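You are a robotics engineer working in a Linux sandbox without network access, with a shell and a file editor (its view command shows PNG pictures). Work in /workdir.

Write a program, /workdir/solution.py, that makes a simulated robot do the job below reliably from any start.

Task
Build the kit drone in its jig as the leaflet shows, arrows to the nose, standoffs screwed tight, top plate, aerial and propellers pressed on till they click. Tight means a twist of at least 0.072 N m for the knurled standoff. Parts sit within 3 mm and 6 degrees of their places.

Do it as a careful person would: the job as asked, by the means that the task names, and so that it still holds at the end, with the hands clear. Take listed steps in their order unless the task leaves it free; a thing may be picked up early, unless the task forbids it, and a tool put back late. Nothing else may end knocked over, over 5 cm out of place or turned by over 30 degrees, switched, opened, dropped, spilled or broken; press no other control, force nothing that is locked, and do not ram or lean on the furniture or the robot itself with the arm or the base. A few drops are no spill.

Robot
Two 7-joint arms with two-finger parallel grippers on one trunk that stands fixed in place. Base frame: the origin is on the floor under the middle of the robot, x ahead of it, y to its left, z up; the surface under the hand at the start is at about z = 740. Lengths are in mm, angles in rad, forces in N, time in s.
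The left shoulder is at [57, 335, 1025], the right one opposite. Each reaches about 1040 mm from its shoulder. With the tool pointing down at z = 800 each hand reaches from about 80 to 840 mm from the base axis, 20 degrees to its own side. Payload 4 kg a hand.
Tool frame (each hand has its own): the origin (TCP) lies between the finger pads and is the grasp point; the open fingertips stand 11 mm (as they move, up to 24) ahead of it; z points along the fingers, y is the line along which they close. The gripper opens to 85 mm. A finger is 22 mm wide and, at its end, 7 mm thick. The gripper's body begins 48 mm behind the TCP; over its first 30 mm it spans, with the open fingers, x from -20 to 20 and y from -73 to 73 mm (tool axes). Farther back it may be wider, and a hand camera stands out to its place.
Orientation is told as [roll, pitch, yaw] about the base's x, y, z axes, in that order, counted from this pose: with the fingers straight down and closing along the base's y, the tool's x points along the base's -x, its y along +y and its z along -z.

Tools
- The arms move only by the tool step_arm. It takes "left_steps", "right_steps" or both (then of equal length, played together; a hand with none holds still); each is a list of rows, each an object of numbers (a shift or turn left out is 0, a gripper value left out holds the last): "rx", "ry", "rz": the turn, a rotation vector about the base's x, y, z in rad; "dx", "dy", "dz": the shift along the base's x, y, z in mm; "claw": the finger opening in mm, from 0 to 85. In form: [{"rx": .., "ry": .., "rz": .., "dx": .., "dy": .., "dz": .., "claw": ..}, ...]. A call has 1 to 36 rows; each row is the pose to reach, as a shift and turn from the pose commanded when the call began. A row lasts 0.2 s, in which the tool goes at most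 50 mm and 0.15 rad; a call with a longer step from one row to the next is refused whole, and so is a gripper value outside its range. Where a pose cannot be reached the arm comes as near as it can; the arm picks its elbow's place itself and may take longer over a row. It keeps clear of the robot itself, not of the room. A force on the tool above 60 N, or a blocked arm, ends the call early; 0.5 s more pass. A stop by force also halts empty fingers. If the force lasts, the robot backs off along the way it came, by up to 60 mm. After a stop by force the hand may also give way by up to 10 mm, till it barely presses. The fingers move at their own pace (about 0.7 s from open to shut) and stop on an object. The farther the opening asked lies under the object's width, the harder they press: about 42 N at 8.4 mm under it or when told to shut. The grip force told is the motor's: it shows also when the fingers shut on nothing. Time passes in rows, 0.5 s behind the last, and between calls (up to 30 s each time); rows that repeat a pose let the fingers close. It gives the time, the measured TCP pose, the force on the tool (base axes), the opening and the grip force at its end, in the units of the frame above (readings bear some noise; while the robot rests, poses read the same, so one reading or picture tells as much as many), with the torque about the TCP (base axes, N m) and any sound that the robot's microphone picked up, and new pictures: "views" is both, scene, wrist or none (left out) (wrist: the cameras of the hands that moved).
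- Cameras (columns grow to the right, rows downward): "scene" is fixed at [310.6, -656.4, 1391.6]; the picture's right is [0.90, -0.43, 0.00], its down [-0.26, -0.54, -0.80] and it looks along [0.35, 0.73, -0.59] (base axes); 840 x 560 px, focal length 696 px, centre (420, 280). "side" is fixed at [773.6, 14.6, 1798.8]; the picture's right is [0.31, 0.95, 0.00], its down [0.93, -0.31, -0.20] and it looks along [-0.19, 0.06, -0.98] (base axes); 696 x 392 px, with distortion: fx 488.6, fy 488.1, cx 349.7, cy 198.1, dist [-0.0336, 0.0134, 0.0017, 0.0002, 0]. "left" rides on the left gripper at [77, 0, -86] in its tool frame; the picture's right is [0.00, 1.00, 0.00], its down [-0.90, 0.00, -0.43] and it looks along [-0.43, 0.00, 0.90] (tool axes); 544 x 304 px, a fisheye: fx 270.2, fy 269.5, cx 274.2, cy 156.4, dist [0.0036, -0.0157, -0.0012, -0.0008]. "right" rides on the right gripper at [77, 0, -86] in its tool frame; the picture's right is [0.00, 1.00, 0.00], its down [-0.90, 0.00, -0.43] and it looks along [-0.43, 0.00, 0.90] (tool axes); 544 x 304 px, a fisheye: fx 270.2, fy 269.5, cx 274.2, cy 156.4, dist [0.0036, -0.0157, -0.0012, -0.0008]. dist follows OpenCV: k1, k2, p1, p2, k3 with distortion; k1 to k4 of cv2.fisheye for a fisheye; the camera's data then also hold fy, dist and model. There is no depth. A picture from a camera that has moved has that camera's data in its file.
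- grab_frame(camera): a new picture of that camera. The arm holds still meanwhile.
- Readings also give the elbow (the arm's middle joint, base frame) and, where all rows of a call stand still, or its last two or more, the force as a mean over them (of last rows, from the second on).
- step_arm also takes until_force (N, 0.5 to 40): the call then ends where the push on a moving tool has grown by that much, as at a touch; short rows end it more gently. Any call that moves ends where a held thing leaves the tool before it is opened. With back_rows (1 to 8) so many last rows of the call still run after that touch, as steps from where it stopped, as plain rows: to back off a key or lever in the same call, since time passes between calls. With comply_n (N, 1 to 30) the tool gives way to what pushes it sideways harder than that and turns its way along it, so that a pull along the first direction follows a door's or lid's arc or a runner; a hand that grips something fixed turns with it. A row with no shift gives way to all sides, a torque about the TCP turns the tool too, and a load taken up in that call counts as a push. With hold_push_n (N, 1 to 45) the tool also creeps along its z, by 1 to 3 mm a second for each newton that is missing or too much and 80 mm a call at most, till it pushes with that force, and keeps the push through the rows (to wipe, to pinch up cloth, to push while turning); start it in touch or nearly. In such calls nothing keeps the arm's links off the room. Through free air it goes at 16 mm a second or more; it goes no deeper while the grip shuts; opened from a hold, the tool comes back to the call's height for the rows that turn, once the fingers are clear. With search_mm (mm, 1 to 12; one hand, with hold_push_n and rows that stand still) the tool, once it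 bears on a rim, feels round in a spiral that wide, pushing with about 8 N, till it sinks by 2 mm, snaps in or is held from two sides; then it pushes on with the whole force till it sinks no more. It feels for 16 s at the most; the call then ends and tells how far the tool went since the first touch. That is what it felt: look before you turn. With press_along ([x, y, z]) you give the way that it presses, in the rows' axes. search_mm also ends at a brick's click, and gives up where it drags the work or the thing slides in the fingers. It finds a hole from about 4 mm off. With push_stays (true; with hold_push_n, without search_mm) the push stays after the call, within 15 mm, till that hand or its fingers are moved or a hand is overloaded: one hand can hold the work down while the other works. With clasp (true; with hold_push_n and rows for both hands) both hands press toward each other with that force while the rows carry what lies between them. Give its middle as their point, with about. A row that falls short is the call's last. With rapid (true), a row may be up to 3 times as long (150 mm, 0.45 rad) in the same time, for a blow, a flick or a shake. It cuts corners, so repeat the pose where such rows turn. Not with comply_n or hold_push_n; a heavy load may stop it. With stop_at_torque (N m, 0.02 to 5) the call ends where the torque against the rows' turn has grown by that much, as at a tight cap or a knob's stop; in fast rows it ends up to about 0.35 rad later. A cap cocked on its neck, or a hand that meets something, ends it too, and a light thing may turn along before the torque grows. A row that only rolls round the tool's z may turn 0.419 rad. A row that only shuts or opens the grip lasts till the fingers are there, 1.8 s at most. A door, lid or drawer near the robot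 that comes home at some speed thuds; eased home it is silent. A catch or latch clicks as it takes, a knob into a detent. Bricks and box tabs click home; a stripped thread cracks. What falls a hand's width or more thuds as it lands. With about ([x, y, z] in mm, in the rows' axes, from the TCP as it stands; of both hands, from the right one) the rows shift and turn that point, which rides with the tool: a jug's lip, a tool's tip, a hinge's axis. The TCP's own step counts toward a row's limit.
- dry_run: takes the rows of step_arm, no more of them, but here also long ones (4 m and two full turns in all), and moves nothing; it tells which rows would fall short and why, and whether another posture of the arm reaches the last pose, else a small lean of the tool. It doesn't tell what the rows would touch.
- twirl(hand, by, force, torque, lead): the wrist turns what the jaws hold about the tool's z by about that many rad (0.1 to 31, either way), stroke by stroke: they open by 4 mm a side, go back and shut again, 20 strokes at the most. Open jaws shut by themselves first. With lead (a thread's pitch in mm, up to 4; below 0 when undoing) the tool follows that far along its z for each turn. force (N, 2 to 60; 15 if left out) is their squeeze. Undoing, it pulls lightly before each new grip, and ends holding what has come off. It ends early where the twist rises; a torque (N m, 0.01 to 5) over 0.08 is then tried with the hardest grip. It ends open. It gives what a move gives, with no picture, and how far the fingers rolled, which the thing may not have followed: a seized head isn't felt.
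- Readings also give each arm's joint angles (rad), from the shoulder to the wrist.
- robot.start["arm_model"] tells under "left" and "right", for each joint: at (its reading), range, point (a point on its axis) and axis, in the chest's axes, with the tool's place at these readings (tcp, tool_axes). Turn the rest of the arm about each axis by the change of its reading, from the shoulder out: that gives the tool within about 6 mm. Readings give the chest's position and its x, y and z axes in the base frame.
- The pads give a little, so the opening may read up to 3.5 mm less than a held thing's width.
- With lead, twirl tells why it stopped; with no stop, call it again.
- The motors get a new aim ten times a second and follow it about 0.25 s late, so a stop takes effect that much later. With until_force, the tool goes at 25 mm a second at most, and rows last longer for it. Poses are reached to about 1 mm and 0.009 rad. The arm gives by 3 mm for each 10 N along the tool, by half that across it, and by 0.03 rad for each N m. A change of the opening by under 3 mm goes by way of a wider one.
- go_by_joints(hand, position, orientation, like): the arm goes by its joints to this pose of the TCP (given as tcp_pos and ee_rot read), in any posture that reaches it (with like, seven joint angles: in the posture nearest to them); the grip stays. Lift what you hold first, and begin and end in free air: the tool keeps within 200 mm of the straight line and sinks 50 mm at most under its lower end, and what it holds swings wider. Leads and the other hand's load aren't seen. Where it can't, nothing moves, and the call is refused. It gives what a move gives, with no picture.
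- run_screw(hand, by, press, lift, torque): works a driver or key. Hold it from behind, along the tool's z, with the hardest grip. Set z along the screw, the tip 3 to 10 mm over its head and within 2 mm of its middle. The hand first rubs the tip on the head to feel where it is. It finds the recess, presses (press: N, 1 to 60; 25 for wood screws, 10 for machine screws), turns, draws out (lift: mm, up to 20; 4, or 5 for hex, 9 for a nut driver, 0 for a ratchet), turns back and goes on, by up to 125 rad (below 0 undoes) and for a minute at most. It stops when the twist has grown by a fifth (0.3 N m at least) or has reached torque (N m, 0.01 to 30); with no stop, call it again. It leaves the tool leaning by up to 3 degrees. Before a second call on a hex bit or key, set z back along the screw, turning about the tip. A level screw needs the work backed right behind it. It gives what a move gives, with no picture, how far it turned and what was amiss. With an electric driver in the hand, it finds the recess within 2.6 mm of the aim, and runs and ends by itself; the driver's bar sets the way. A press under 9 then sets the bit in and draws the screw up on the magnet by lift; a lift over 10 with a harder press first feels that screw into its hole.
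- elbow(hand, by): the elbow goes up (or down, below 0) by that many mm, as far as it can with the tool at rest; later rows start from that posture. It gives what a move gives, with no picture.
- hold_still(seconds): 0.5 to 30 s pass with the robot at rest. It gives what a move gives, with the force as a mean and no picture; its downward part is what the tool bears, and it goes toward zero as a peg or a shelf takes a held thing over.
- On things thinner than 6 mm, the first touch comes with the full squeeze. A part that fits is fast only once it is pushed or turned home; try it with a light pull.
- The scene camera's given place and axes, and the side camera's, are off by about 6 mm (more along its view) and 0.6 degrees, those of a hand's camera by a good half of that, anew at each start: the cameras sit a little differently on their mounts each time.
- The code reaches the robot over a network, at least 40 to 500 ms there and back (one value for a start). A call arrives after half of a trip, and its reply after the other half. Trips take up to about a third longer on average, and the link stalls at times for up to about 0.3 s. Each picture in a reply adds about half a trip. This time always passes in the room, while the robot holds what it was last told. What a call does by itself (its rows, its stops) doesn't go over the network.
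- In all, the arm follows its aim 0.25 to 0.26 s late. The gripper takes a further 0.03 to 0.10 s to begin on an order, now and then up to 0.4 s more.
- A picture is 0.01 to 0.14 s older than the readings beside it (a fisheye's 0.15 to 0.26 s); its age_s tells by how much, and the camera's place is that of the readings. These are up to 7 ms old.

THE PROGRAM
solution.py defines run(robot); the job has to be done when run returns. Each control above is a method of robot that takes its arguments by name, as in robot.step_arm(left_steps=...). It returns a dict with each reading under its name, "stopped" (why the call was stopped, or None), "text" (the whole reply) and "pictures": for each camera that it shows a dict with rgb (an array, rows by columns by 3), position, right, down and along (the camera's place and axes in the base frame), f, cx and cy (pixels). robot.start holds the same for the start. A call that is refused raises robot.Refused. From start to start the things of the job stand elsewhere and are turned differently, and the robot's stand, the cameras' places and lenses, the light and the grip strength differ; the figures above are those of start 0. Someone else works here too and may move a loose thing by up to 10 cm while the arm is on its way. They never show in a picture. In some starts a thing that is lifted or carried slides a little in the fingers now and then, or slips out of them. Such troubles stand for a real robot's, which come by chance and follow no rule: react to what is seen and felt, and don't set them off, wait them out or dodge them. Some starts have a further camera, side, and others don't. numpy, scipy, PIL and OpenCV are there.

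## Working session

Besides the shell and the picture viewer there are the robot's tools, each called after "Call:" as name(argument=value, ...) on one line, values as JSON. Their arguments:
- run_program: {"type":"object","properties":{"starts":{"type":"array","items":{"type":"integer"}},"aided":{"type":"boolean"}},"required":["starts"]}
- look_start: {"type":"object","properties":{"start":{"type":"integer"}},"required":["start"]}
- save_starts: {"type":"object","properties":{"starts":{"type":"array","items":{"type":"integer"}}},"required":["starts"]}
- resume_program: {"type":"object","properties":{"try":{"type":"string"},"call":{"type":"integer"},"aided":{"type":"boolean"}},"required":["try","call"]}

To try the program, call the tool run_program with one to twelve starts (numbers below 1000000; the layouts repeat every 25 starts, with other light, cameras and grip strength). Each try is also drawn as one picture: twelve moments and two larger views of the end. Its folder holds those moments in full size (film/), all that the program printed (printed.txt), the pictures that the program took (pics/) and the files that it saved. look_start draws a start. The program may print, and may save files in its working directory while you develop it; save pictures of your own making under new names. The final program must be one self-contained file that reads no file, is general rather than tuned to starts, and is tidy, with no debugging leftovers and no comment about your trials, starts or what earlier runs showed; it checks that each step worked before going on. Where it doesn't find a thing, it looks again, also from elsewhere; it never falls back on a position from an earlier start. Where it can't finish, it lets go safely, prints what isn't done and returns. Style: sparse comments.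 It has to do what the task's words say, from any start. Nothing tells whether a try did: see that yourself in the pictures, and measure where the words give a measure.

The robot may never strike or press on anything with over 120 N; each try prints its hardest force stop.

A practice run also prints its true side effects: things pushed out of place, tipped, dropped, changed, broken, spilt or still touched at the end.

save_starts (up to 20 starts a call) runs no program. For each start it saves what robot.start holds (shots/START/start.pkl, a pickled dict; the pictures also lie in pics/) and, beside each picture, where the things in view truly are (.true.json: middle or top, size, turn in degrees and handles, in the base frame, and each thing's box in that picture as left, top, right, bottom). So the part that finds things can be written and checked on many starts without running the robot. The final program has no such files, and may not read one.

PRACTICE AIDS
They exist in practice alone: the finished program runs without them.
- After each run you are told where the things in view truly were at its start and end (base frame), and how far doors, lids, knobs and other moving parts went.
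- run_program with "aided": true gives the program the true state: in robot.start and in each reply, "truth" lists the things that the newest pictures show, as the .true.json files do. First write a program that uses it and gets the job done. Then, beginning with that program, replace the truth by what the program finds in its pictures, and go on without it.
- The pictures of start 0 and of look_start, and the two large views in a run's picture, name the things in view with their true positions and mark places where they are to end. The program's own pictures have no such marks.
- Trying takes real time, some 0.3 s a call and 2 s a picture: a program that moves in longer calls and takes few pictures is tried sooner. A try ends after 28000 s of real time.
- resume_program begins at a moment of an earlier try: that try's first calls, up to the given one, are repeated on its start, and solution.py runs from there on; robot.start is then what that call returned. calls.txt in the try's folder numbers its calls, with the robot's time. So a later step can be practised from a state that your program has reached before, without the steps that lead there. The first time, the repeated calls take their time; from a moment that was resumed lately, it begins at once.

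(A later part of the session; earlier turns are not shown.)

```bash
cd /workdir && cat src/a_geom.py src/b_shape.py src/c_parts.py
```

```text
"""Builds the racing drone kit in its jig, finding every part with the hand cameras."""
import collections
import contextlib
import functools
import itertools

import cv2
import numpy as np
from scipy import ndimage
from scipy.spatial import ConvexHull
from scipy.spatial.transform import Rotation

X, Y, Z = np.eye(3)
HANDS = ("left", "right")
CORNERS = ((1, 1), (1, -1), (-1, 1), (-1, -1))


# ---------------------------------------------------------------- geometry

def turn(vector):
    return cv2.Rodrigues(np.array(vector, float))[0]


def rotvec(matrix):
    return Rotation.from_matrix(matrix).as_rotvec()


def norm(v):
    return np.sqrt(np.einsum("...i,...i", v, v))


def unit(v):
    return v / (norm(v)[..., None] + 1e-20)


def ramp(v, low, high):
    return np.clip((v - low) / (high - low), 0, 1)


def pose(at=(0, 0, 0), rot=np.eye(3)):
    T = np.eye(4)
    T[:3, :3], T[:3, 3] = rot, at
    return T


def flat(x, y, z, yaw=0.0):
    return pose((x, y, z), turn(Z * yaw))


def inverse(T):
    return pose(-T[:3, 3] @ T[:3, :3], T[:3, :3].T)


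def apply(T, points):
    return np.asarray(points, float) @ T[:3, :3].T + T[:3, 3]


def raised(T, dz):
    return pose(Z * dz) @ T


def heading(T):
    return np.arctan2(T[1, 0] - T[0, 1], T[0, 0] + T[1, 1])


def nudged(T, step):
    return pose(T[:3, 3] + step[:3], turn(step[3:]) @ T[:3, :3])


def offset(A, B):
    """The shift and turn that take pose A to pose B."""
    return np.r_[B[:3, 3] - A[:3, 3], rotvec(B[:3, :3] @ A[:3, :3].T)]


def swing(a, b):
    """The shortest turn from one unit vector to another, as a rotation vector."""
    return unit(np.cross(a, b) + 1e-9 * X) * np.arccos(np.clip(a @ b, -1, 1))


# ---------------------------------------------------------------- solid models

(ANY, HOLE, CARBON, BLACK, STEEL, WHITE, GOLD, WOOD, MAT,
 YELLOW, BLUE, ORANGE, PURPLE, RED, GREEN, HAND) = range(16)


def lathe(paint, x, y, *rings, sides=20):
    """A convex solid of revolution from (radius, height) rings."""
    a = np.arange(sides) * 2 * np.pi / sides
    grow = 1 + (np.pi / sides) ** 2 / 4
    return np.array([(x + r * grow * np.cos(t), y + r * grow * np.sin(t), z)
                     for r, z in rings for t in a]), paint


def rod(paint, x, y, r, z0, z1, sides=20):
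    return lathe(paint, x, y, (r, z0), (r, z1), sides=sides)


def pin(x, y, r, z0, z1):
    return lathe(STEEL, x, y, (r, z0), (r, z1 - 1.5 * r), (0.45 * r, z1), sides=12)


def slab(paint, outline, z0, z1):
    return np.array([(x, y, z) for z in (z0, z1) for x, y in outline], float), paint


def box(paint, x0, x1, y0, y1, z0, z1):
    return slab(paint, ((x0, y0), (x1, y0), (x1, y1), (x0, y1)), z0, z1)


def arrow(paint, tail, neck, tip, shaft, head, z):
    return [box(paint, tail, neck + 0.5, -shaft, shaft, z - 0.2, z),
            slab(paint, ((neck, -head), (tip, 0), (neck, head)), z - 0.2, z)]


def moved(T, solid):
    return apply(T, solid[0]), solid[1]


class Shape:
    """A union of painted convex solids, with sample points on its edges and skin."""

    def __init__(self, solids, spacing=1.5):
        self.solids, self.corners = solids, np.concatenate([v for v, _ in solids])
        self.paints = np.array([paint for _, paint in solids])
        low, high = self.corners.min(0), self.corners.max(0)
        self.middle = (low + high) / 2
        self.radius = norm(self.corners - self.middle).max()
        rng = np.random.default_rng(0)
        planes, ends, faces, triangles, first = [], [], [], [], 0
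        for v, _ in solids:
            hull = ConvexHull(v)
            planes.append(np.unique(hull.equations.round(6) + 0.0, axis=0))
            triangles.append(v[hull.simplices])
            normals = hull.equations[:, :3]
            for k in range(3):
                other = hull.neighbors[:, k]
                real = (other > np.arange(len(other))) & ((normals * normals[other]).sum(1) < 0.9999)
                ends.append(np.delete(hull.simplices, k, 1)[real] + first)
                faces.append(np.stack([normals, normals[other]], 1)[real])
            first += len(v)
        self.owner = np.repeat(np.arange(len(planes)), [len(p) for p in planes])
        self.planes = np.concatenate(planes)

        ends, faces = np.concatenate(ends), np.concatenate(faces)
        span = self.corners[ends[:, 1]] - self.corners[ends[:, 0]]
        count = np.ceil(norm(span) / spacing).astype(int)
        which = np.repeat(np.arange(len(ends)), count)
        share = np.concatenate([(np.arange(n) + 0.5) / n for n in count])
        self.edge_at = self.corners[ends[which, 0]] + span[which] * share[:, None]
        self.edge_span = (span / count[:, None])[which]
        self.edge_faces = faces[which]
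        self.crease = (faces[which, 0] * faces[which, 1]).sum(1) < 0.75
        self.ends, self.share = ends[which], share  # DEV

        t = np.concatenate(triangles)
        area = norm(np.cross(t[:, 1] - t[:, 0], t[:, 2] - t[:, 0])) / 2
        pick = rng.choice(len(t), int(area.sum() / (2 * spacing ** 2)), p=area / area.sum())
        self.skin = np.einsum("nk,nkj->nj", rng.dirichlet((1, 1, 1), len(pick)), t[pick])
        cloud = np.r_[self.corners, self.edge_at, self.skin]
        self.cloud = cloud[np.unique(np.floor(cloud / (2 * spacing)), axis=0, return_index=True)[1]]

    def cast(self, T, eye, rays):
        """Distance, paint and surface normal where each unit ray first meets the shape."""
        depth, paint, normal = np.full(len(rays), np.inf), np.zeros(len(rays), int), np.zeros_like(rays)
        eye, rays = apply(inverse(T), eye), rays @ T[:3, :3]
        near = np.flatnonzero(norm(np.cross(rays, self.middle - eye)) < self.radius)
        height = self.planes[:, :3] @ eye + self.planes[:, 3]
        outside = np.isin(self.owner, self.owner[height > 0])
        front, back = np.flatnonzero(height > 0), np.flatnonzero((height <= 0) & outside)
        if not len(near) or not len(front):
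            return depth, paint, normal
        scaled = (-self.planes[:, :3] / np.where(height == 0, -1e-9, height)[:, None]).astype(np.float32)
        beams = rays[near].T.astype(np.float32)
        solids, starts = np.unique(self.owner[front], return_index=True)
        closeness = scaled[front] @ beams
        enter = np.array([part.min(0) for part in np.split(closeness, starts[1:])])
        starts = np.unique(self.owner[back], return_index=True)[1]
        leave = np.array([part.max(0) for part in np.split(scaled[back] @ beams, starts[1:])])
        enter[enter <= leave] = 0
        best = enter.max(0)
        hit = best > 0
        face = front[(closeness[:, hit] == best[hit]).argmax(0)]
        depth[near[hit]] = 1 / best[hit]
        paint[near[hit]] = self.paints[solids[enter[:, hit].argmax(0)]]
        normal[near[hit]] = self.planes[face, :3] @ T[:3, :3].T
        return depth, paint, normal

    @functools.lru_cache(None)
    def portrait(self, *toward):
        """Points, paints and weights of the shape seen from one side; a rim round it has negative weights."""
        side, pitch = turn(swing(Z, unit(np.array(toward, float)))), (self.radius + 5) / 28
        grid = np.c_[np.mgrid[-28:29, -28:29].reshape(2, -1).T * pitch, np.full(57 * 57, -220)]
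        eye, rays = self.middle + 220 * side[:, 2], unit(grid) @ side.T
        depth, paint, _ = self.cast(pose(), eye, rays)
        gap, nearest = ndimage.distance_transform_edt(np.isinf(depth).reshape(57, 57), return_indices=True)
        gap, nearest = gap.ravel() * pitch, (nearest[0] * 57 + nearest[1]).ravel()
        points, paints, weights, rng = [], [], [], np.random.default_rng(0)
        for p in np.unique(paint[paint > HOLE]):
            share = np.sqrt((paint == p).sum()) * (2 if p >= YELLOW or p == WHITE else 1)
            rim = (paint[nearest] == p) & (gap > 1.2) & (gap < 3 + pitch)
            for mask, total in ((paint == p, share), (rim, -0.7 * share * min(rim.sum() / 15, 1))):
                index = rng.permutation(np.flatnonzero(mask))[:70]
                points.append(eye + rays[index] * depth[nearest[index], None])
                paints += [p] * len(index)
                weights += [total / max(len(index), 1)] * len(index)
        weights = np.array(weights)
        return np.concatenate(points), np.array(paints), weights / weights.clip(0).sum()


def cast_all(things, eye, rays):
    """Like Shape.cast for several placed shapes; also tells which one each ray met."""
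    casts = [shape.cast(T, eye, rays) for shape, T in things]
    which, each = np.argmin([c[0] for c in casts], 0), np.arange(len(rays))
    return [np.array([c[k] for c in casts])[which, each] for k in range(3)] + [which]


def fingertip(opening):
    """How far the fingertips stand ahead of the TCP."""
    return 24.5 - 57.15 + np.sqrt(57.15 ** 2 - (opening / 2 - 5.5) ** 2)


def finger_solids(opening):
    tip, w, solids = fingertip(opening), opening / 2, []
    for s in (1, -1):
        for half, section in (
                (11.2, ((w, tip), (w + 7.5, tip), (w + 7.5, tip - 38), (w, tip - 38))),
                (8, ((w + 7, tip - 3), (w + 12, tip - 20), (w + 16, tip - 40), (w + 7, tip - 40))),
                (14, ((w + 1, tip - 38), (w + 30, tip - 42), (w + 33, tip - 54), (w + 1, tip - 54))),
                (20, ((w + 1, tip - 42), (w + 14, tip - 42), (25, -75), (3, -75))),
                (14, ((w + 18, tip - 46), (w + 32, tip - 50), (66 + w / 5, -66), (20, -75)))):
            solids.append((np.array([(x, s * y, z) for x in (half, -half) for y, z in section]), HAND))
    return solids


def wall(paint, x0, x1, y0, y1, z0, z1, bevel):
    """A box whose top edges are bevelled."""
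    dx, dy = np.sign(x1 - x0) * bevel, np.sign(y1 - y0) * bevel
    return np.r_[box(paint, x0, x1, y0, y1, z0, z1 - 1.4 * bevel)[0],
                 box(paint, x0 + dx, x1 - dx, y0 + dy, y1 - dy, z0, z1)[0][4:]], paint


# ---------------------------------------------------------------- the kit (mm; x to the nose, z up)

STUD, ARM_ANGLE, ARM_LENGTH, BOARD_PIN = (34, 19), np.radians(55), 76, 15.25
JIG_HEIGHT, PLATE, ARM, STANDOFF, BOARD, BELL, SOCKET = 10, 3, 5, 25.5, 8, 22.6, 17
CRADLE_X, SOCKET_X = 56, -64


def arm_seat(a, b, z=PLATE):
    return flat(a * STUD[0], b * STUD[1], z, np.arctan2(b * np.sin(ARM_ANGLE), a * np.cos(ARM_ANGLE)))


def jig_solids():
    solids = [box(WOOD, -99.5, 99.5, -107.5, 107.5, -JIG_HEIGHT, 0), *arrow(RED, 81, 88.9, 96.9, 2.4, 6.7, 0.1),
              wall(WOOD, 70.5, 77.1, -8, 8, 0, 6, 1.6), wall(WOOD, -76.4, -83, -7, 7, 0, 6, 1.6)]
    for s in (1, -1):
        solids += [wall(WOOD, x0, x1, s * y0, s * y1, 0, 6, 1.6)
                   for x0, x1, y0, y1 in ((-12, 12, 22.4, 30.1), (58, 69, 14.4, 21), (-74, -62, 10.4, 17))]
    for a, b in CORNERS:
        solids.append(rod(CARBON, *apply(arm_seat(a, b), X * ARM_LENGTH)[:2], 11, 0, 2.2, 32))
    return solids


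def tray_solids():
    solids = [box(WOOD, -96.7, 96.7, -67.5, 67.5, -6, 0)]
    for x, y in zip((-79, -41, -3, 35), (-54, -18, 18, 54)):
        solids += [rod(WOOD, x, 0, 5.5, 0, 10), pin(x, 0, 2, 10, 15), pin(79, y, 1.5, 0, 6.5)]
    return solids


def bottom_solids():
    solids = [box(CARBON, -34, 34, -22, 22, 0, PLATE), box(CARBON, -76, -30, -10, 10, 0, PLATE),
              box(CARBON, 30, 69.8, -14, 14, 0, PLATE),
              wall(YELLOW, 42.4, 46.2, -13.5, 13.5, PLATE, 11.5, 1.2),
              wall(YELLOW, 65.8, 69.6, -13.5, 13.5, PLATE, 6.5, 1.2),
              rod(YELLOW, SOCKET_X, 0, 6.9, PLATE, SOCKET), rod(HOLE, SOCKET_X, 0, 2.8, PLATE, SOCKET + 0.05)]
    for s in (1, -1):
        solids += [box(HOLE, -9, 9, s * 2.5, s * 9.5, -0.05, PLATE + 0.05),
                   wall(YELLOW, 46, 66, s * 9.8, s * 13.5, PLATE, 11.5, 1.2)]
    for a, b in CORNERS:
        root, peg = apply(arm_seat(a, b), [X * -6, X * 16])[:, :2]
        solids += [(np.r_[rod(CARBON, *root, 7.9, 0, PLATE)[0], rod(CARBON, *peg, 7.9, 0, PLATE)[0]], CARBON),
                   pin(a * STUD[0], b * STUD[1], 2.5, PLATE, 18.7), pin(*peg, 1.5, PLATE, 10.7),
                   pin(a * BOARD_PIN, b * BOARD_PIN, 1.5, PLATE, 21.7)]
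    return solids


def arm_solids(paint):
    solids = [slab(CARBON, [(x, s * y) for s in (1, -1) for x, y in ((-6.9, 7.85), (24, 7.85), (40, 5.6))], 0, 4.8),
              box(CARBON, 39, 70, -5.6, 5.6, 0, 4.8), rod(CARBON, ARM_LENGTH, 0, 13.2, 0, 4.8, 28),
              rod(BLACK, ARM_LENGTH, 0, 12.7, 4.8, 8.8, 28), rod(paint, ARM_LENGTH, 0, 12.55, 8.8, BELL, 28),
              pin(ARM_LENGTH, 0, 2.4, 22, 33.2), box(paint, 38.5, 59.3, -5.9, 5.9, -0.05, 6.7),
              box(WHITE, 25.1, 30.8, -3.3, 3.3, 4.8, 7.4), box(BLACK, 30.8, 38.5, -2.6, 2.6, 4.8, 6.2),
              rod(HOLE, 0, 0, 2.9, -0.05, 4.85, 16), rod(HOLE, 16, 0, 2, -0.05, 4.85, 12)]
    return solids + [rod(HOLE, ARM_LENGTH + 8 * np.cos(a), 8 * np.sin(a), 2.95, 20, BELL + 0.05, 12)
                     for a in np.arange(5) * 0.4 * np.pi]


def board_solids(paint):
    solids = [box(paint, -18.8, 18.8, -18.8, 18.8, 3, 5), box(WHITE, -18.4, -12.7, -5.9, 5.9, 5, 7.6),
              *arrow(WHITE, 0.5, 8, 15.5, 2.3, 6, 5.1)]
    for a, b in CORNERS:
        solids += [rod(STEEL, a * BOARD_PIN, b * BOARD_PIN, 3.45, 0, BOARD, 14),
                   rod(HOLE, a * BOARD_PIN, b * BOARD_PIN, 1.9, -0.05, BOARD + 0.05, 12)]
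    if paint == GREEN:
        return solids + [box(BLACK, x - 2.3, x + 2.3, y - 2.35, y + 2.35, 2.4, 5.6 if y else 3)
                         for x in (-6, 0, 6) for y in (-11, 0, 11)]
    return solids + [box(BLACK, -10.6, -1.9, -4.55, 4.55, 5, 6), box(BLACK, -2, 2, -13, -9, 5, 6),
                     box(STEEL, -3.5, 3.5, 8.4, 14, 5, 7.2)]


def camera_solids():
    return [box(WHITE, -9.25, 9.25, -9.25, 9.25, 0, 18.7),
            moved(pose(Z * 11, turn(Y * np.pi / 2)), rod(BLACK, 0, 0, 6.2, 9, 17.5))]


def standoff_solids():
    return [rod(PURPLE, 0, 0, 5.92, 0, STANDOFF), pin(0, 0, 2.5, 24, 32.3), rod(HOLE, 0, 0, 2.8, -0.05, 5, 12)]


def top_solids():
    solids = [box(CARBON, -45.8, 61.5, -15, 15, 0.5, 2.8), box(CARBON, -25.5, 25.5, -13.7, 13.7, 2.8, 9),
              *arrow(WHITE, -12, 0, 12, 3.6, 9.8, 9.1)]
    for a, b in CORNERS:
        solids += [rod(YELLOW, a * STUD[0], b * STUD[1], 6.9, 0, 6.6),
                   rod(HOLE, a * STUD[0], b * STUD[1], 3, -0.05, 6.65, 16)]
    return solids + [box(HOLE, 43, 56.7, s * 3.1, s * 9.9, 0.45, 2.85) for s in (1, -1)]


def aerial_solids():
    return [rod(GOLD, 0, 0, 2.5, 0, 10, 12), rod(RED, 0, 0, 4.9, 10, 25.7), rod(BLACK, 0, 0, 1.8, 25, 56, 12),
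            lathe(RED, 0, 0, (7.8, 54.4), (7.8, 70.3), (6.5, 71.8))]


BLADE = ((6, 2.9, 6.8, -2.4, 4.4), (12, 5.4, 7.2, -5, 2.7), (18, 6.4, 7.8, -7.4, 1.8), (24, 7.2, 8, -6.7, 2),
         (34, 8.3, 7.7, -3.8, 2.8), (44, 8.7, 6.8, -1.3, 3.8), (51, 8, 6.3, -0.2, 4.3), (55, 5, 5.6, 0.1, 4.5),
         (57, 0.9, 5, 0.3, 4.8))


def propeller_solids(paint):
    side = 1 if paint == BLUE else -1
    ribs = [[(x, side * y0, z0 + d) for d in (-0.4, 0.4)] + [(x, side * y1, z1 + d) for d in (-0.2, 0.2)]
            for x, y0, z0, y1, z1 in BLADE]
    blades = [(np.array(a + b) * (s, s, 1), paint) for a, b in zip(ribs, ribs[1:]) for s in (1, -1)]
    return [rod(paint, 0, 0, 6.85, 0, 10), rod(HOLE, 0, 0, 2.7, -0.05, 10.05, 16)] + blades


def around(x, z, width, bite, count=8):
    """Pinch sites all round an upright cylinder: middle, closing axis, width, and how far the tips go past."""
    return [((x, 0, z), turn(Z * a) @ Y, width, bite) for a in np.arange(count) * np.pi / count]


def blade_sites(side):
    return [((s * x, s * side * y, 5.2), unit(np.array([0, -0.36 * s * side, 1])), 0, 5)
            for x, y in ((26, 0.7), (35, 2.3), (44, 3.7)) for s in (1, -1)]


class Kind:
    """A sort of part: its model, telltale paint, the sides it can lie on, and where it can be pinched."""

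    def __init__(self, name, solids, key, lying, grips, fetches=(), spin=2 * np.pi):
        self.name, self.shape, self.key, self.spin = name, Shape(solids), key, spin
        self.rests = [turn(swing(unit(np.array(down, float)), -Z)) for down in (-Z, *lying)]
        self.grips, self.fetches = grips, [*grips, *fetches]


BOTTOM = Kind("bottom plate", bottom_solids(), YELLOW, [Z], around(SOCKET_X, 12, 14, 5),
              [((CRADLE_X, 0, 7.5), Y, 27.5, 4), ((0, 0, 2), Y, 44, 1.2)])
TOP = Kind("top plate", top_solids(), YELLOW, [Z], [((0, 0, 6.5), X, 52, 3.3), ((0, 0, 6.5), Y, 28, 3.3)],
           [((0, 0, 2), Y, 30, 5)])
ARMS = {paint: Kind(f"{name} arm", arm_solids(paint), paint, [Y, -Y, (-0.3, 0.6, 0.8), (-0.3, -0.6, 0.8)],
                    [((49, 0, 4), Y, 12, 2.8)], [*around(ARM_LENGTH, 15, 25.2, 7), ((49, 0, 3.3), Z, 6.7, 5)])
        for paint, name in ((BLUE, "blue"), (ORANGE, "orange"))}
PROPELLERS = {paint: Kind(f"{name} propeller", propeller_solids(paint), paint, [Z, Y, (0, 1, 1), (0, 1, -1)],
                          [((0, 0, 6), Y, 13.7, 4.5)], blade_sites(1 if paint == BLUE else -1), np.pi)
              for paint, name in ((BLUE, "blue"), (ORANGE, "orange"))}
BOARDS = {paint: Kind(name, board_solids(paint), paint, [Z, X, -X, Y, -Y], [((x, 0, 4), Y, 37.6, 2.8) for x in (8, -8)],
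                      [*(((0, y, 4), X, 37.6, 2.8) for y in (8, -8, 0)),
                       *((14 * side + 4 * Z, Z, 4, 5) for side in (X, Y, -X, -Y))])
          for paint, name in ((GREEN, "motor board"), (RED, "flight controller"))}
AERIAL = Kind("aerial", aerial_solids(), RED, [(1, 0, -0.07)], around(0, 63, 15.6, 7), around(0, 18, 9.8, 4), spin=0)
POST = Kind("standoff", standoff_solids(), PURPLE, [X], around(0, 18, 12, 6), spin=0)
CAMERA = Kind("camera", camera_solids(), WHITE, [Y, -Y, Z, -X], [((0, 0, 14.5), Y, 19, 4.5)],
              [((0, 0, 9.4), Y, 19, 6), ((0, 0, 9.4), Z, 19, 6), ((4, 0, 12), X, 26.8, 6)])
KIT = {BOTTOM: 1, TOP: 1, **dict.fromkeys([*ARMS.values(), *PROPELLERS.values()], 2),
       AERIAL: 1, **dict.fromkeys(BOARDS.values(), 1), POST: 4, CAMERA: 1}
JIG, TRAY = Shape(jig_solids(), 3), Shape(tray_solids(), 2)
```

```bash
cd /workdir && cat src/d_view.py src/e_hand.py
```

```text
# ---------------------------------------------------------------- pictures

MOUNT = pose((76.85, 0, -86.05), turn((-0.3486, -0.3486, 1.5414)))
MAT_COLOUR = np.array([0.93, 1.075, 1.0], np.float32)
HUES = {YELLOW: (51, 9, 0.46), BLUE: (220, 16, 0.31), ORANGE: (24, 12, 0.46), PURPLE: (273, 24, 0.24),
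        RED: (359, 11, 0.36), GREEN: (136, 22, 0.22), GOLD: (42, 15, 0.3)}
SHADE = np.array([3, 1, 2, 1, 3.5, 6, 5, 5, 4, 5, 3, 4, 2.5, 3, 3, 0])


def likeness(rgb):
    """How well each pixel (colour-balanced, the mat being 1 bright) agrees with each paint, 0 to 1."""
    rgb = rgb + np.float32(0.02)
    hue, sat, value = np.moveaxis(cv2.cvtColor(rgb, cv2.COLOR_RGB2HSV), -1, 0)
    red, green, blue = np.moveaxis(rgb, -1, 0) / value

    def tint(middle, width):
        return ramp(abs((hue - middle + 180) % 360 - 180), 1.5 * width, 0.7 * width)

    like = np.full((HAND + 1,) + hue.shape, 0.5, np.float32)
    for paint, (middle, width, least) in HUES.items():
        least = least * (1 - 0.17 * ramp(value, 1, 1.5)) if paint == ORANGE else least
        like[paint] = tint(middle, width) * ramp(sat, 0.75 * least, 1.2 * least)
    like[MAT] = ramp(green - (red + blue) / 2, 0.04, 0.075) * ramp(green - red, 0.03, 0.08) * ramp(sat, 0.3, 0.22)
    like[WOOD] = tint(46, 17) * ramp(sat, 0.07, 0.15) * ramp(sat, 0.65, 0.52)
    like[STEEL] = plain = ramp(sat, 0.32, 0.2) * (1 - like[MAT]) * (1 - like[WOOD])
    like[WHITE] = plain * ramp(value, 0.35, 0.8)
    like[BLACK] = like[HAND] = np.maximum(plain * ramp(value, 1.0, 0.6), ramp(value, 0.33, 0.22))
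    like[CARBON] = np.maximum(plain * ramp(value, 1.8, 1.2), like[BLACK])
    return like


class Camera:
    """What is learnt of a hand camera: its seat on the tool, the bias of its readings and its colour cast."""

    def __init__(self):
        self.mount, self.bias, self.mat = MOUNT, np.zeros(6), []

    def balance(self, rgb):
        few = np.ascontiguousarray(rgb[::4, ::4])
        hue, sat, value = np.moveaxis(cv2.cvtColor(few, cv2.COLOR_RGB2HSV), -1, 0)
        mat = few[(hue > 45) & (hue < 102) & (sat > 15) & (sat < 110) & (value > 50) & (value < 250)]
        if len(mat) > 800:
            self.mat.append(np.median(mat, 0))
        self.gain = (MAT_COLOUR / np.median(self.mat or [135 * MAT_COLOUR], 0)).astype(np.float32)


class View:
    """One picture of a hand camera."""

    def __init__(self, picture, camera, opening):
        self.camera, self.opening = camera, opening
        axes = np.column_stack([picture[k] for k in ("right", "down", "along")])
        self.reading = pose(picture["position"], turn(rotvec(axes))) @ inverse(MOUNT)
        self.focal = np.array([picture["f"], picture["fy"]])
        self.centre = np.array([picture["cx"], picture["cy"]])
        self.lens = np.r_[np.asarray(picture["dist"])[::-1], 1]
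        self.rgb = np.ascontiguousarray(picture["rgb"])
        self.size = np.array(self.rgb.shape[1::-1])
        camera.balance(self.rgb)

    @property
    def tool(self):
        return nudged(self.reading, self.camera.bias)

    @property
    def pose(self):
        return self.tool @ self.camera.mount

    @property
    def eye(self):
        return self.pose[:3, 3]

    def project(self, points):
        q = apply(inverse(self.pose), points)
        r = norm(q[..., :2]) + 1e-9
        angle = np.minimum(np.arctan2(r, q[..., 2]), 1.4)
        return q[..., :2] * (angle * np.polyval(self.lens, angle ** 2) / r)[..., None] * self.focal + self.centre

    def rays(self, pixels):
        m = (pixels - self.centre) / self.focal
        angle = r = norm(m) + 1e-9
        for _ in range(5):
            angle = r / np.polyval(self.lens, np.minimum(angle, 1.4) ** 2)
        local = np.concatenate([m * (np.sin(angle) / r)[..., None], np.cos(angle)[..., None]], -1)
        return local @ self.pose[:3, :3].T

    def shows(self, pixels, margin=2):
        inside = ((pixels > margin) & (pixels < self.size - 1 - margin)).all(-1)
        return inside & (norm(pixels - self.centre) < 272 - margin)

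    def colours(self, pixels, how=cv2.INTER_LINEAR):
        rgb = cv2.remap(self.rgb, pixels.astype(np.float32), None, how, borderMode=cv2.BORDER_REPLICATE)
        return np.minimum(rgb * self.camera.gain, (np.float32(510) - rgb.min(-1, keepdims=True)) * self.camera.gain.min())

    def fingers(self):
        return finger_shape(round(self.opening)), self.tool

    def cover(self, things, paints, margin):
        """A mask of the pixels on the solids that bear one of the paints."""
        mask = np.zeros(self.rgb.shape[:2], np.uint8)
        for shape, T in things:
            for corners, paint in shape.solids:
                if paint in paints:
                    outline = cv2.convexHull(self.project(apply(T, corners)).round().astype(np.int32))
                    cv2.fillConvexPoly(mask, outline, 1)
        return cv2.dilate(mask, None, iterations=margin) > 0

    def clear(self):
        pixels = np.indices(self.size).T
        return self.shows(pixels, 1) & ~self.cover([self.fingers()], [HAND], 7)

    def like(self):
        return (likeness(self.colours(np.indices(self.size).T)) * self.clear * 255).astype(np.uint8)

    def cells(self, points):
        """Row and column of the pixels that show the points."""
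        pixels = self.project(points).round().astype(int).clip(0, self.size - 1)
        return pixels[..., 1], pixels[..., 0]


@functools.lru_cache(None)
def finger_shape(opening):
    return Shape(finger_solids(opening), 10)


# ---------------------------------------------------------------- fitting models to pictures

def visible_edges(view, shape, T, others=()):
    """Edge points of the shape that show in a view: place, pixel, normal, length and paint on both sides."""
    eye = view.eye
    facing = np.einsum("nkj,nj->nk", shape.edge_faces, apply(inverse(T), eye) - shape.edge_at) > 0
    index = np.flatnonzero((facing[:, 0] != facing[:, 1]) | (facing[:, 0] & shape.crease))
    at = apply(T, shape.edge_at[index])
    pixel = view.project(at)
    keep = view.shows(pixel, 3)
    index, at, pixel = index[keep], at[keep], pixel[keep]
    along = (view.project(at + shape.edge_span[index] @ T[:3, :3].T * 0.1) - pixel) * 10
    normal = unit(along) @ [[0, 1], [-1, 0]]
    things = [(shape, T), view.fingers(), *others]
    keep = cast_all(things, eye, unit(at - eye))[0] > norm(at - eye) - 0.3
    index, at, pixel, along, normal = index[keep], at[keep], pixel[keep], along[keep], normal[keep]
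    rays = view.rays(np.r_[pixel - 0.3 * normal, pixel + 0.3 * normal])
    depth, paint, face, _ = (v.reshape((2, len(at)) + v.shape[1:]) for v in cast_all(things, eye, rays))
    joined = (paint[0] == paint[1]) & (depth < norm(at - eye) + 3).all(0)
    keep = ~(joined & ((face[0] * face[1]).sum(1) > 0.75)) & (paint != ANY).any(0)
    weight = np.minimum(norm(along), 3) / 3 * np.where(paint[0] == paint[1], 0.4, 1)
    view.index = index[keep]  # DEV
    return at[keep], pixel[keep], normal[keep], weight[keep], paint[:, keep]


class Edges:
    """The picture's edges found across each visible model edge, up to reach pixels away."""

    def __init__(self, view, shape, T, others, reach):
        at, pixel, normal, self.weight, paint = visible_edges(view, shape, T, others)
        self.at = at
        self.pixel, self.normal, self.index = pixel, normal, view.index  # DEV
        self.slope = np.stack([((view.project(at + 0.05 * a) - pixel) * normal).sum(1) * 20 for a in (X, Y, Z)], 1)
        self.found, self.strength = np.zeros((2, len(at), 4))
        if not len(at):
            return
        steps = np.arange(-reach - 2, reach + 2.1, 0.5)
        line = pixel[:, None] + normal[:, None] * steps[:, None]
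        along = (normal @ [[0, 1], [-1, 0]])[:, None]
        colour = sum(view.colours(line + k * along, cv2.INTER_CUBIC) for k in (-1, 0, 1)) / 3
        linear = colour.clip(0) ** 1.5
        change = norm(linear[:, 4:-2] - linear[:, 2:-4])
        before, after = colour[:, 1:-7], colour[:, 7:-1]
        a, b, c = change[:, :-2], change[:, 1:-1], change[:, 2:]
        place = steps[4:-4] + 0.25 * (c - a) / np.maximum(2 * b - a - c, 1e-6)
        contrast = norm(colour[:, 5:-3] - colour[:, 3:-5]) / (norm(colour[:, 4:-4]) + 0.3)
        like, rows = likeness(colour), np.arange(len(at))
        one, two = like[paint[0], rows], like[paint[1], rows]
        fits = one[:, 1:-7] - one[:, 7:-1] + two[:, 7:-1] - two[:, 1:-7]
        vivid = (paint >= YELLOW) & (paint < HAND)
        fits += vivid[0, :, None] * (one[:, 1:-7] - 0.5) + vivid[1, :, None] * (two[:, 7:-1] - 0.5)
        lighter = np.clip((SHADE[paint[1]] - SHADE[paint[0]]) / 4, -0.5, 0.5)
        fits += lighter[:, None] * np.sign((after - before).sum(-1))
        strength = ((b > a) & (b >= c)) * ramp(contrast, 0.015, 0.11) * (0.1 + 0.9 * ramp(fits, -0.8, 0.5))
        best = np.argsort(-strength * (1 + 0.2 * contrast), 1)[:, :4]
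        self.strength = np.take_along_axis(strength, best, 1)
        self.found = np.where(self.strength > 0, np.take_along_axis(place, best, 1), 0)

    def jacobian(self, about):
        return np.c_[self.slope, np.cross(self.at - about, self.slope)]


def settle(edges, J, prior, pull, widths):
    """The step that lays model edges on picture edges, by soft assignment in narrowing windows."""
    found, strength, weight = (np.concatenate([getattr(e, k) for e in edges]) for k in ("found", "strength", "weight"))
    step = np.zeros(J.shape[1])
    for width in widths:
        for _ in range(3):
            vote = strength * np.exp(-0.5 * ((found - (J @ step)[:, None]) / width) ** 2)
            total = vote.sum(1)
            aim = (vote * found).sum(1) / (total + 1e-9)
            w = weight * total / (total + 0.25) / width ** 2
            H = J.T @ (J * w[:, None]) + prior
            step = np.linalg.solve(H, J.T @ (w * aim) + prior @ pull)
    vote = strength * np.exp(-0.5 * ((found - (J @ step)[:, None]) / 0.7) ** 2)
    return step, (weight * vote.max(1)).sum() / (weight.sum() + 3)


RESTING = (20, 20, 0.05, 1e-3, 1e-3, 0.5)
LEVEL = (5, 5, 3, 1e-3, 1e-3, 0.2)
LOOSE = (5, 5, 5, 0.2, 0.2, 0.2)


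def fit(views, shape, T, spread=RESTING, others=(), reaches=(6, 3, 2), axes=np.eye(3)):
    """Refines a pose; spread is how far it may be off along and about the axes. Gives pose and support."""
    frame = np.kron(np.eye(2), axes)
    prior, guess, support = frame @ np.diag(np.array(spread, float) ** -2) @ frame.T, T, 0.0
    for reach in reaches:
        edges = [Edges(view, shape, T, others, reach) for view in views]
        J = np.concatenate([e.jacobian(T[:3, 3]) for e in edges])
        step, support = settle(edges, J, prior, offset(T, guess), (reach / 2, reach / 3, reach / 4))
        T = nudged(T, step)
    return T, support


def calibrate(cameras, views, shape, T):
    """Fits a fixed thing's pose and the cameras' mounts and biases together. Gives pose and support."""
    each = np.repeat([4, 0.008, 0.5, 0.001], 3).tolist()
    prior, guess = np.diag(np.r_[20, 20, 2, 1e-4, 1e-4, 0.2, each * len(cameras)] ** -2.0), T
    for reach in (22, 14, 8, 4, 2, 2):
        edges, rows = [Edges(view, shape, T, (), reach) for view in views], []
        for e, view in zip(edges, views):
            own = np.c_[e.jacobian(view.eye) @ np.kron(np.eye(2), view.tool[:3, :3]), e.jacobian(view.tool[:3, 3])]
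            rows.append(np.c_[e.jacobian(T[:3, 3]), np.kron([view.camera is c for c in cameras], -own)])
        pull = np.concatenate([offset(T, guess)] + [np.r_[offset(c.mount, MOUNT), -c.bias] for c in cameras])
        step, support = settle(edges, np.concatenate(rows), 8 * prior, pull, (reach / 2, reach / 3, reach / 4))
        T = nudged(T, step[:6])
        for camera, change in zip(cameras, step[6:].reshape(-1, 12)):
            camera.mount, camera.bias = nudged(camera.mount, change[:6]), camera.bias + change[6:]
    return T, support


def grain(view):
    """The direction of the edge at each pixel, as a complex number that hardly changes with the light."""
    image = cv2.GaussianBlur(np.log(view.rgb + np.float32(25)), (0, 0), 0.8)
    edge = ((cv2.Sobel(image, -1, 1, 0) + 1j * cv2.Sobel(image, -1, 0, 1)) ** 2).sum(-1)
    return edge / (cv2.GaussianBlur(abs(edge), (0, 0), 2) + 0.03)


def slide(before, after, shape, held):
    """How a held part has sunk and swung between two views, in the tool frame, and how alike they are then."""
    old, new, things = grain(before), grain(after), [(shape, before.tool @ held), before.fingers()]
    pixels = np.argwhere(abs(old) > 0.8)[:, ::-1]
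    rays = before.rays(pixels)
    depth, _, _, which = cast_all(things, before.eye, rays)
    own = (which == 0) & np.isfinite(depth) & before.shows(pixels, 4)
    points = apply(inverse(before.tool), before.eye + rays[own] * depth[own, None])
    marks = np.exp(-1j * np.angle(old[pixels[own, 1], pixels[own, 0]])) / max(own.sum(), 1)

    def alike(M):
        pixels = after.project(apply(after.tool @ M, points))
        return (ndimage.map_coordinates(new, pixels.T[::-1], order=1) @ marks).real

    pivot, down = Z * (fingertip(before.opening) - 3), unit(-after.tool[2, :3] * (1, 0, 1))
    best = max((pose(pivot + down * sunk, turn(Y * swung)) @ pose(-pivot)
                for sunk in np.arange(-2, 9, 0.5) for swung in np.arange(-20, 21) * 0.012), key=alike)
    return (best, alike(best)) if alike(best) > alike(pose()) + 0.12 else (None, alike(pose()))


# ---------------------------------------------------------------- the arms

DOWN = np.diag([-1.0, 1, -1])
UPPER_ARM, FOREARM, WRIST = 420.8, 314.4, 309.5
PARK, PARK_JOINTS = (420, 560, 1000), [-0.57, 0.35, 0, 1.6, 0, 1.2, 0]
Posture = collections.namedtuple("Posture", "reach stoop bend flex roll")


class Setback(Exception):
    """A step did not work out; the caller may try it again."""


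def aim(at, yaw, lean=(0, 0, 0)):
    return pose(at, turn(lean) @ turn(Z * yaw) @ DOWN)


def lean_and_yaw(T):
    lean = unit(np.cross(-Z, T[:3, 2])) * np.arccos(np.clip(-T[2, 2], -1, 1))
    return lean, heading(turn(-lean) @ T[:3, :3] @ DOWN)


def nearest_turn(angle, to):
    return to + (angle - to + np.pi) % (2 * np.pi) - np.pi


class Link:
    """The robot with its newest readings and a count of the clicks heard."""

    def __init__(self, robot):
        self.robot, self.state, self.clicks = robot, dict(robot.start), 0

    def call(self, control, **arguments):
        try:
            reply = getattr(self.robot, control)(**arguments)
        except self.robot.Refused as refusal:
            raise Setback(f"{control} was refused ({refusal})")
        self.state.update(reply)
        self.clicks += any(sound in str(reply.get("heard")) for sound in ("snap", "click"))
        trace(control, arguments, reply)  # DEV
        return reply


class Hand:
    def __init__(self, link, name):
        self.link, self.name = link, name
        self.side = 1 if name == "left" else -1
        self.shoulder = np.array(link.state["chest position"]) + (60, 330 * self.side, 0)
        self.camera, self.biases = Camera(), []
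        self.order, self.doubt, self.load = self.tool, 0.3, None
        self.park = self.rolled(aim(np.multiply(PARK, (1, self.side, 1)), 0), np.pi)

    def read(self, key):
        return np.array(self.link.state[f"{self.name}_{key}"], float)

    @property
    def opening(self):
        return float(np.clip(self.read("opening"), 0, 85))

    @property
    def force(self):
        return self.read("contact_force")

    @property
    def reading(self):
        return pose(self.read("tcp_pos"), Rotation.from_euler("xyz", self.read("ee_rot")).as_matrix() @ DOWN)

    @property
    def tool(self):
        return nudged(self.reading, np.mean(self.biases or [0], 0) + self.camera.bias)

    @property
    def parked(self):
        return self.near(self.park, 30, np.inf)

    @property
    def roll(self):
        return nearest_turn(self.posture(self.order).roll, np.pi - self.side * self.read("joint angles")[6])

    @property
    def folded(self):
        joints = self.read("joint angles")
        return min(joints[[1, 5]]) < -0.15 or max(abs(joints[[2, 4]])) > 2.4

    def near(self, goal, shift, angle):
        miss = offset(self.tool, goal)
        return norm(miss[:3]) < shift and norm(miss[3:]) < angle

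    def look(self):
        self.link.call("hold_still", seconds=0.5)
        picture = self.link.call("grab_frame", camera=self.name)["pictures"][self.name]
        view = View(picture, self.camera, self.opening)
        self.biases.append(offset(self.reading, view.reading))
        keep(view, picture, self)  # DEV
        return view

    def posture(self, T):
        """With the elbow up: shoulder-to-wrist distance, the upper arm's angle from upright, the wrist's bend,
        the part of that in the arm's plane, and the wrist's roll from its stop."""
        span = T[:3, 3] - WRIST * T[:3, 2] - self.shoulder
        out, across = unit(span), unit(np.cross(Z, span))
        d = min(norm(span), UPPER_ARM + FOREARM)
        along = min((UPPER_ARM ** 2 - FOREARM ** 2 + d ** 2) / (2 * d), UPPER_ARM)
        elbow = out * along + np.cross(out, across) * np.sqrt(UPPER_ARM ** 2 - along ** 2)
        forearm = unit(span - elbow)
        hinge, straight = np.cross(forearm, T[:3, 2]), forearm @ T[:3, 2]
        return Posture(norm(span), np.arctan2(np.cross(Z, elbow) @ across, elbow[2]),
                       np.arctan2(norm(hinge), straight), np.arctan2(hinge @ across, straight),
                       np.arctan2(-hinge @ T[:3, 0], hinge @ T[:3, 1]) % (2 * np.pi))

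    def strain(self, T):
        """How awkward a tool pose is: 0 for easy, infinite for out of reach."""
        arm = self.posture(T)
        if not (265 < arm.reach < 727 and arm.stoop > 0.05 and arm.flex > 0.05 and arm.bend < 1.97):
            return np.inf
        return float(ramp(arm.reach, 670, 727) ** 2 + ramp(arm.reach, 340, 265) + ramp(arm.bend, 1.8, 1.97)
                     + ramp(min(arm.stoop, arm.flex), 0.3, 0.05) + ramp(abs(arm.roll - np.pi), np.pi - 0.4, np.pi))

    def eased(self, T, about):
        """The tool pose, leaned about a point toward the shoulder or away from it as far as the arm needs."""
        def excess(P):
            arm = self.posture(P)
            return max(0, (arm.reach - 705) / 300, 0.2 - arm.stoop, 0.3 - arm.flex)

        axis = unit(np.cross(Z, self.shoulder - about))
        return min((pose(about, turn(axis * 0.05 * k)) @ pose(-about) @ T for k in sorted(range(-18, 19), key=abs)),
                   key=excess)

    def rolled(self, T, roll):
        return T @ pose(rot=turn(Z * (self.posture(T).roll - roll)))

    def play(self, poses, claw=None, row=0, **options):
        """Runs through tool poses, one a row, with a new opening from one row on. Tells whether it got there."""
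        start = self.order
        rows = [dict(zip(("dx", "dy", "dz", "rx", "ry", "rz"), offset(start, T).tolist())) for T in poses]
        if claw is not None:
            rows[row]["claw"] = float(np.clip(claw, 0, 85))
        stopped = self.link.call("step_arm", **{f"{self.name}_steps": rows}, **options)["stopped"]
        way = offset(start, poses[-1])
        arrived = not stopped and "out of reach" not in self.link.state["text"]
        if arrived:
            self.order = poses[-1]
            if way.any() and norm(self.force) < 2.5:
                self.track(0.3 if norm(way[:3]) < 60 else 1.5)
        elif "row's line" in str(stopped) and norm(way[3:]) < 0.05 and norm(way[:3]) < 60:
            share = offset(start, self.tool)[:3] @ way[:3] / (way[:3] @ way[:3] + 1e-9)
            self.order = nudged(start, way * np.r_[[share] * 3, [np.clip(share, 0, 1)] * 3])
        else:
            self.rebase()
        return arrived

    def track(self, scatter):
        """Rows count from the commanded pose; the tool scatters round it, so it is followed with a filter."""
        miss = offset(self.order, self.tool)
        self.doubt += 0.01 + 10 * (norm(miss[:3]) > 5 * np.sqrt(scatter) or norm(miss[3:]) > 0.04)
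        gain = self.doubt / (self.doubt + scatter)
        self.order, self.doubt = nudged(self.order, gain * miss), self.doubt * (1 - gain)

    def rebase(self):
        self.order, self.doubt = self.tool, 0.5

    def path(self, *goals, stride=40):
        """Tool poses on the way through some goals, turning the way that keeps the wrist off its stop."""
        start, roll, poses = self.order, self.roll, []
        for goal in goals:
            (lean0, yaw0), (lean1, yaw1) = lean_and_yaw(start), lean_and_yaw(goal)
            shift, twist = goal[:3, 3] - start[:3, 3], nearest_turn(yaw1 - yaw0, 0)

            def between(count):
                return [aim(start[:3, 3] + shift * s, yaw0 + twist * s, lean0 + (lean1 - lean0) * s)
                        for s in np.arange(1, count + 1) / count]

            roll = np.unwrap([roll] + [self.posture(T).roll for T in between(8)])[-1]
            if abs(roll - np.pi) > np.pi and (abs(twist) > 0.2 or norm(shift[:2]) > 60):
                back = 2 * np.pi * np.sign(roll - np.pi)
                twist, roll = twist - back, roll - back
            poses += between(int(np.ceil(max(norm(shift) / stride, (norm(lean1 - lean0) + abs(twist)) / 0.14) - 1e-6)))
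            start = goal
        return poses or [start]

    def move(self, *goals, claw=None, stride=40, **options):
        """Goes through some goals, narrowing the fingers at once or widening them at the end."""
        poses = self.path(*goals, stride=stride)
        when = len(poses) - 1 if claw and claw > self.opening else 0
        return all(self.play(poses[first:first + 36], claw if when // 36 == first // 36 else None, when % 36, **options)
                   for first in range(0, len(poses), 36))

    def grip(self, opening):
        self.play([self.order] * 2, opening)

    def unfold(self):
        """Brings an arm whose shoulder or wrist has flipped over back into its usual posture, and parks it."""
        angles = Rotation.from_matrix(self.park[:3, :3] @ DOWN).as_euler("xyz").tolist()
        self.move(raised(self.order, max(0, 950 - self.order[2, 3])))
        for x, y in ((460, 330), (400, 470), (300, 470), (460, 400), (330, 520)):
            self.move(pose((x, y * self.side, 1040), self.order[:3, :3]))
            with contextlib.suppress(Setback):
                self.link.call("go_by_joints", hand=self.name, position=self.park[:3, 3].tolist(),
                               orientation=angles, like=PARK_JOINTS)
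                self.rebase()
            if not self.folded:
                break


def hand_boxes(narrow, wide):
    """Boxes round the hand, as low and high corners, while its opening goes from wide to narrow."""
    tip, inner, outer = fingertip(narrow), narrow / 2, wide / 2
    boxes = [(-20, 20, -73, 73, -78, -45), (-38, 38, -42, 42, -140, -75), (40, 103, -16, 16, -135, -77),
             (-57, -38, -20, 20, -138, -92), (-48, 48, -48, 48, -330, -135), (40, 92, -47, 47, -180, -138)]
    for s, (half, thick, back) in itertools.product((1, -1), ((11.2, 7.5, 0), (8, 10.5, 7), (8, 15, 17), (20, 33, 39))):
        boxes.append((-half, half, s * inner, s * (outer + thick), -48, tip - back))
    return np.sort(np.reshape(boxes, (-1, 3, 2)), 2).transpose(0, 2, 1)


def box_corners(boxes):
    return np.concatenate([boxes[:, pick, range(3)] for pick in itertools.product((0, 1), repeat=3)])


def gaps(boxes, T, points):
    """How far those points that are close are from boxes placed at T; below zero inside one."""
    local = apply(inverse(T), points)
    local = local[((local > boxes.min((0, 1)) - 20) & (local < boxes.max((0, 1)) + 20)).all(1)].T
    outside = [abs(local[k] - boxes[:, :, k].mean(1)[:, None]) - np.diff(boxes[:, :, k]) / 2 for k in range(3)]
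    return np.max(outside, 0).min(0)


def gap(boxes, T, points):
    return gaps(boxes, T, points).min(initial=20)


def crowding(boxes, T, points, margin):
    """Zero while all the points keep the margin; it grows with the number that don't."""
    return np.sqrt((ramp(gaps(boxes, T, points), margin, -3) ** 2).sum())
```

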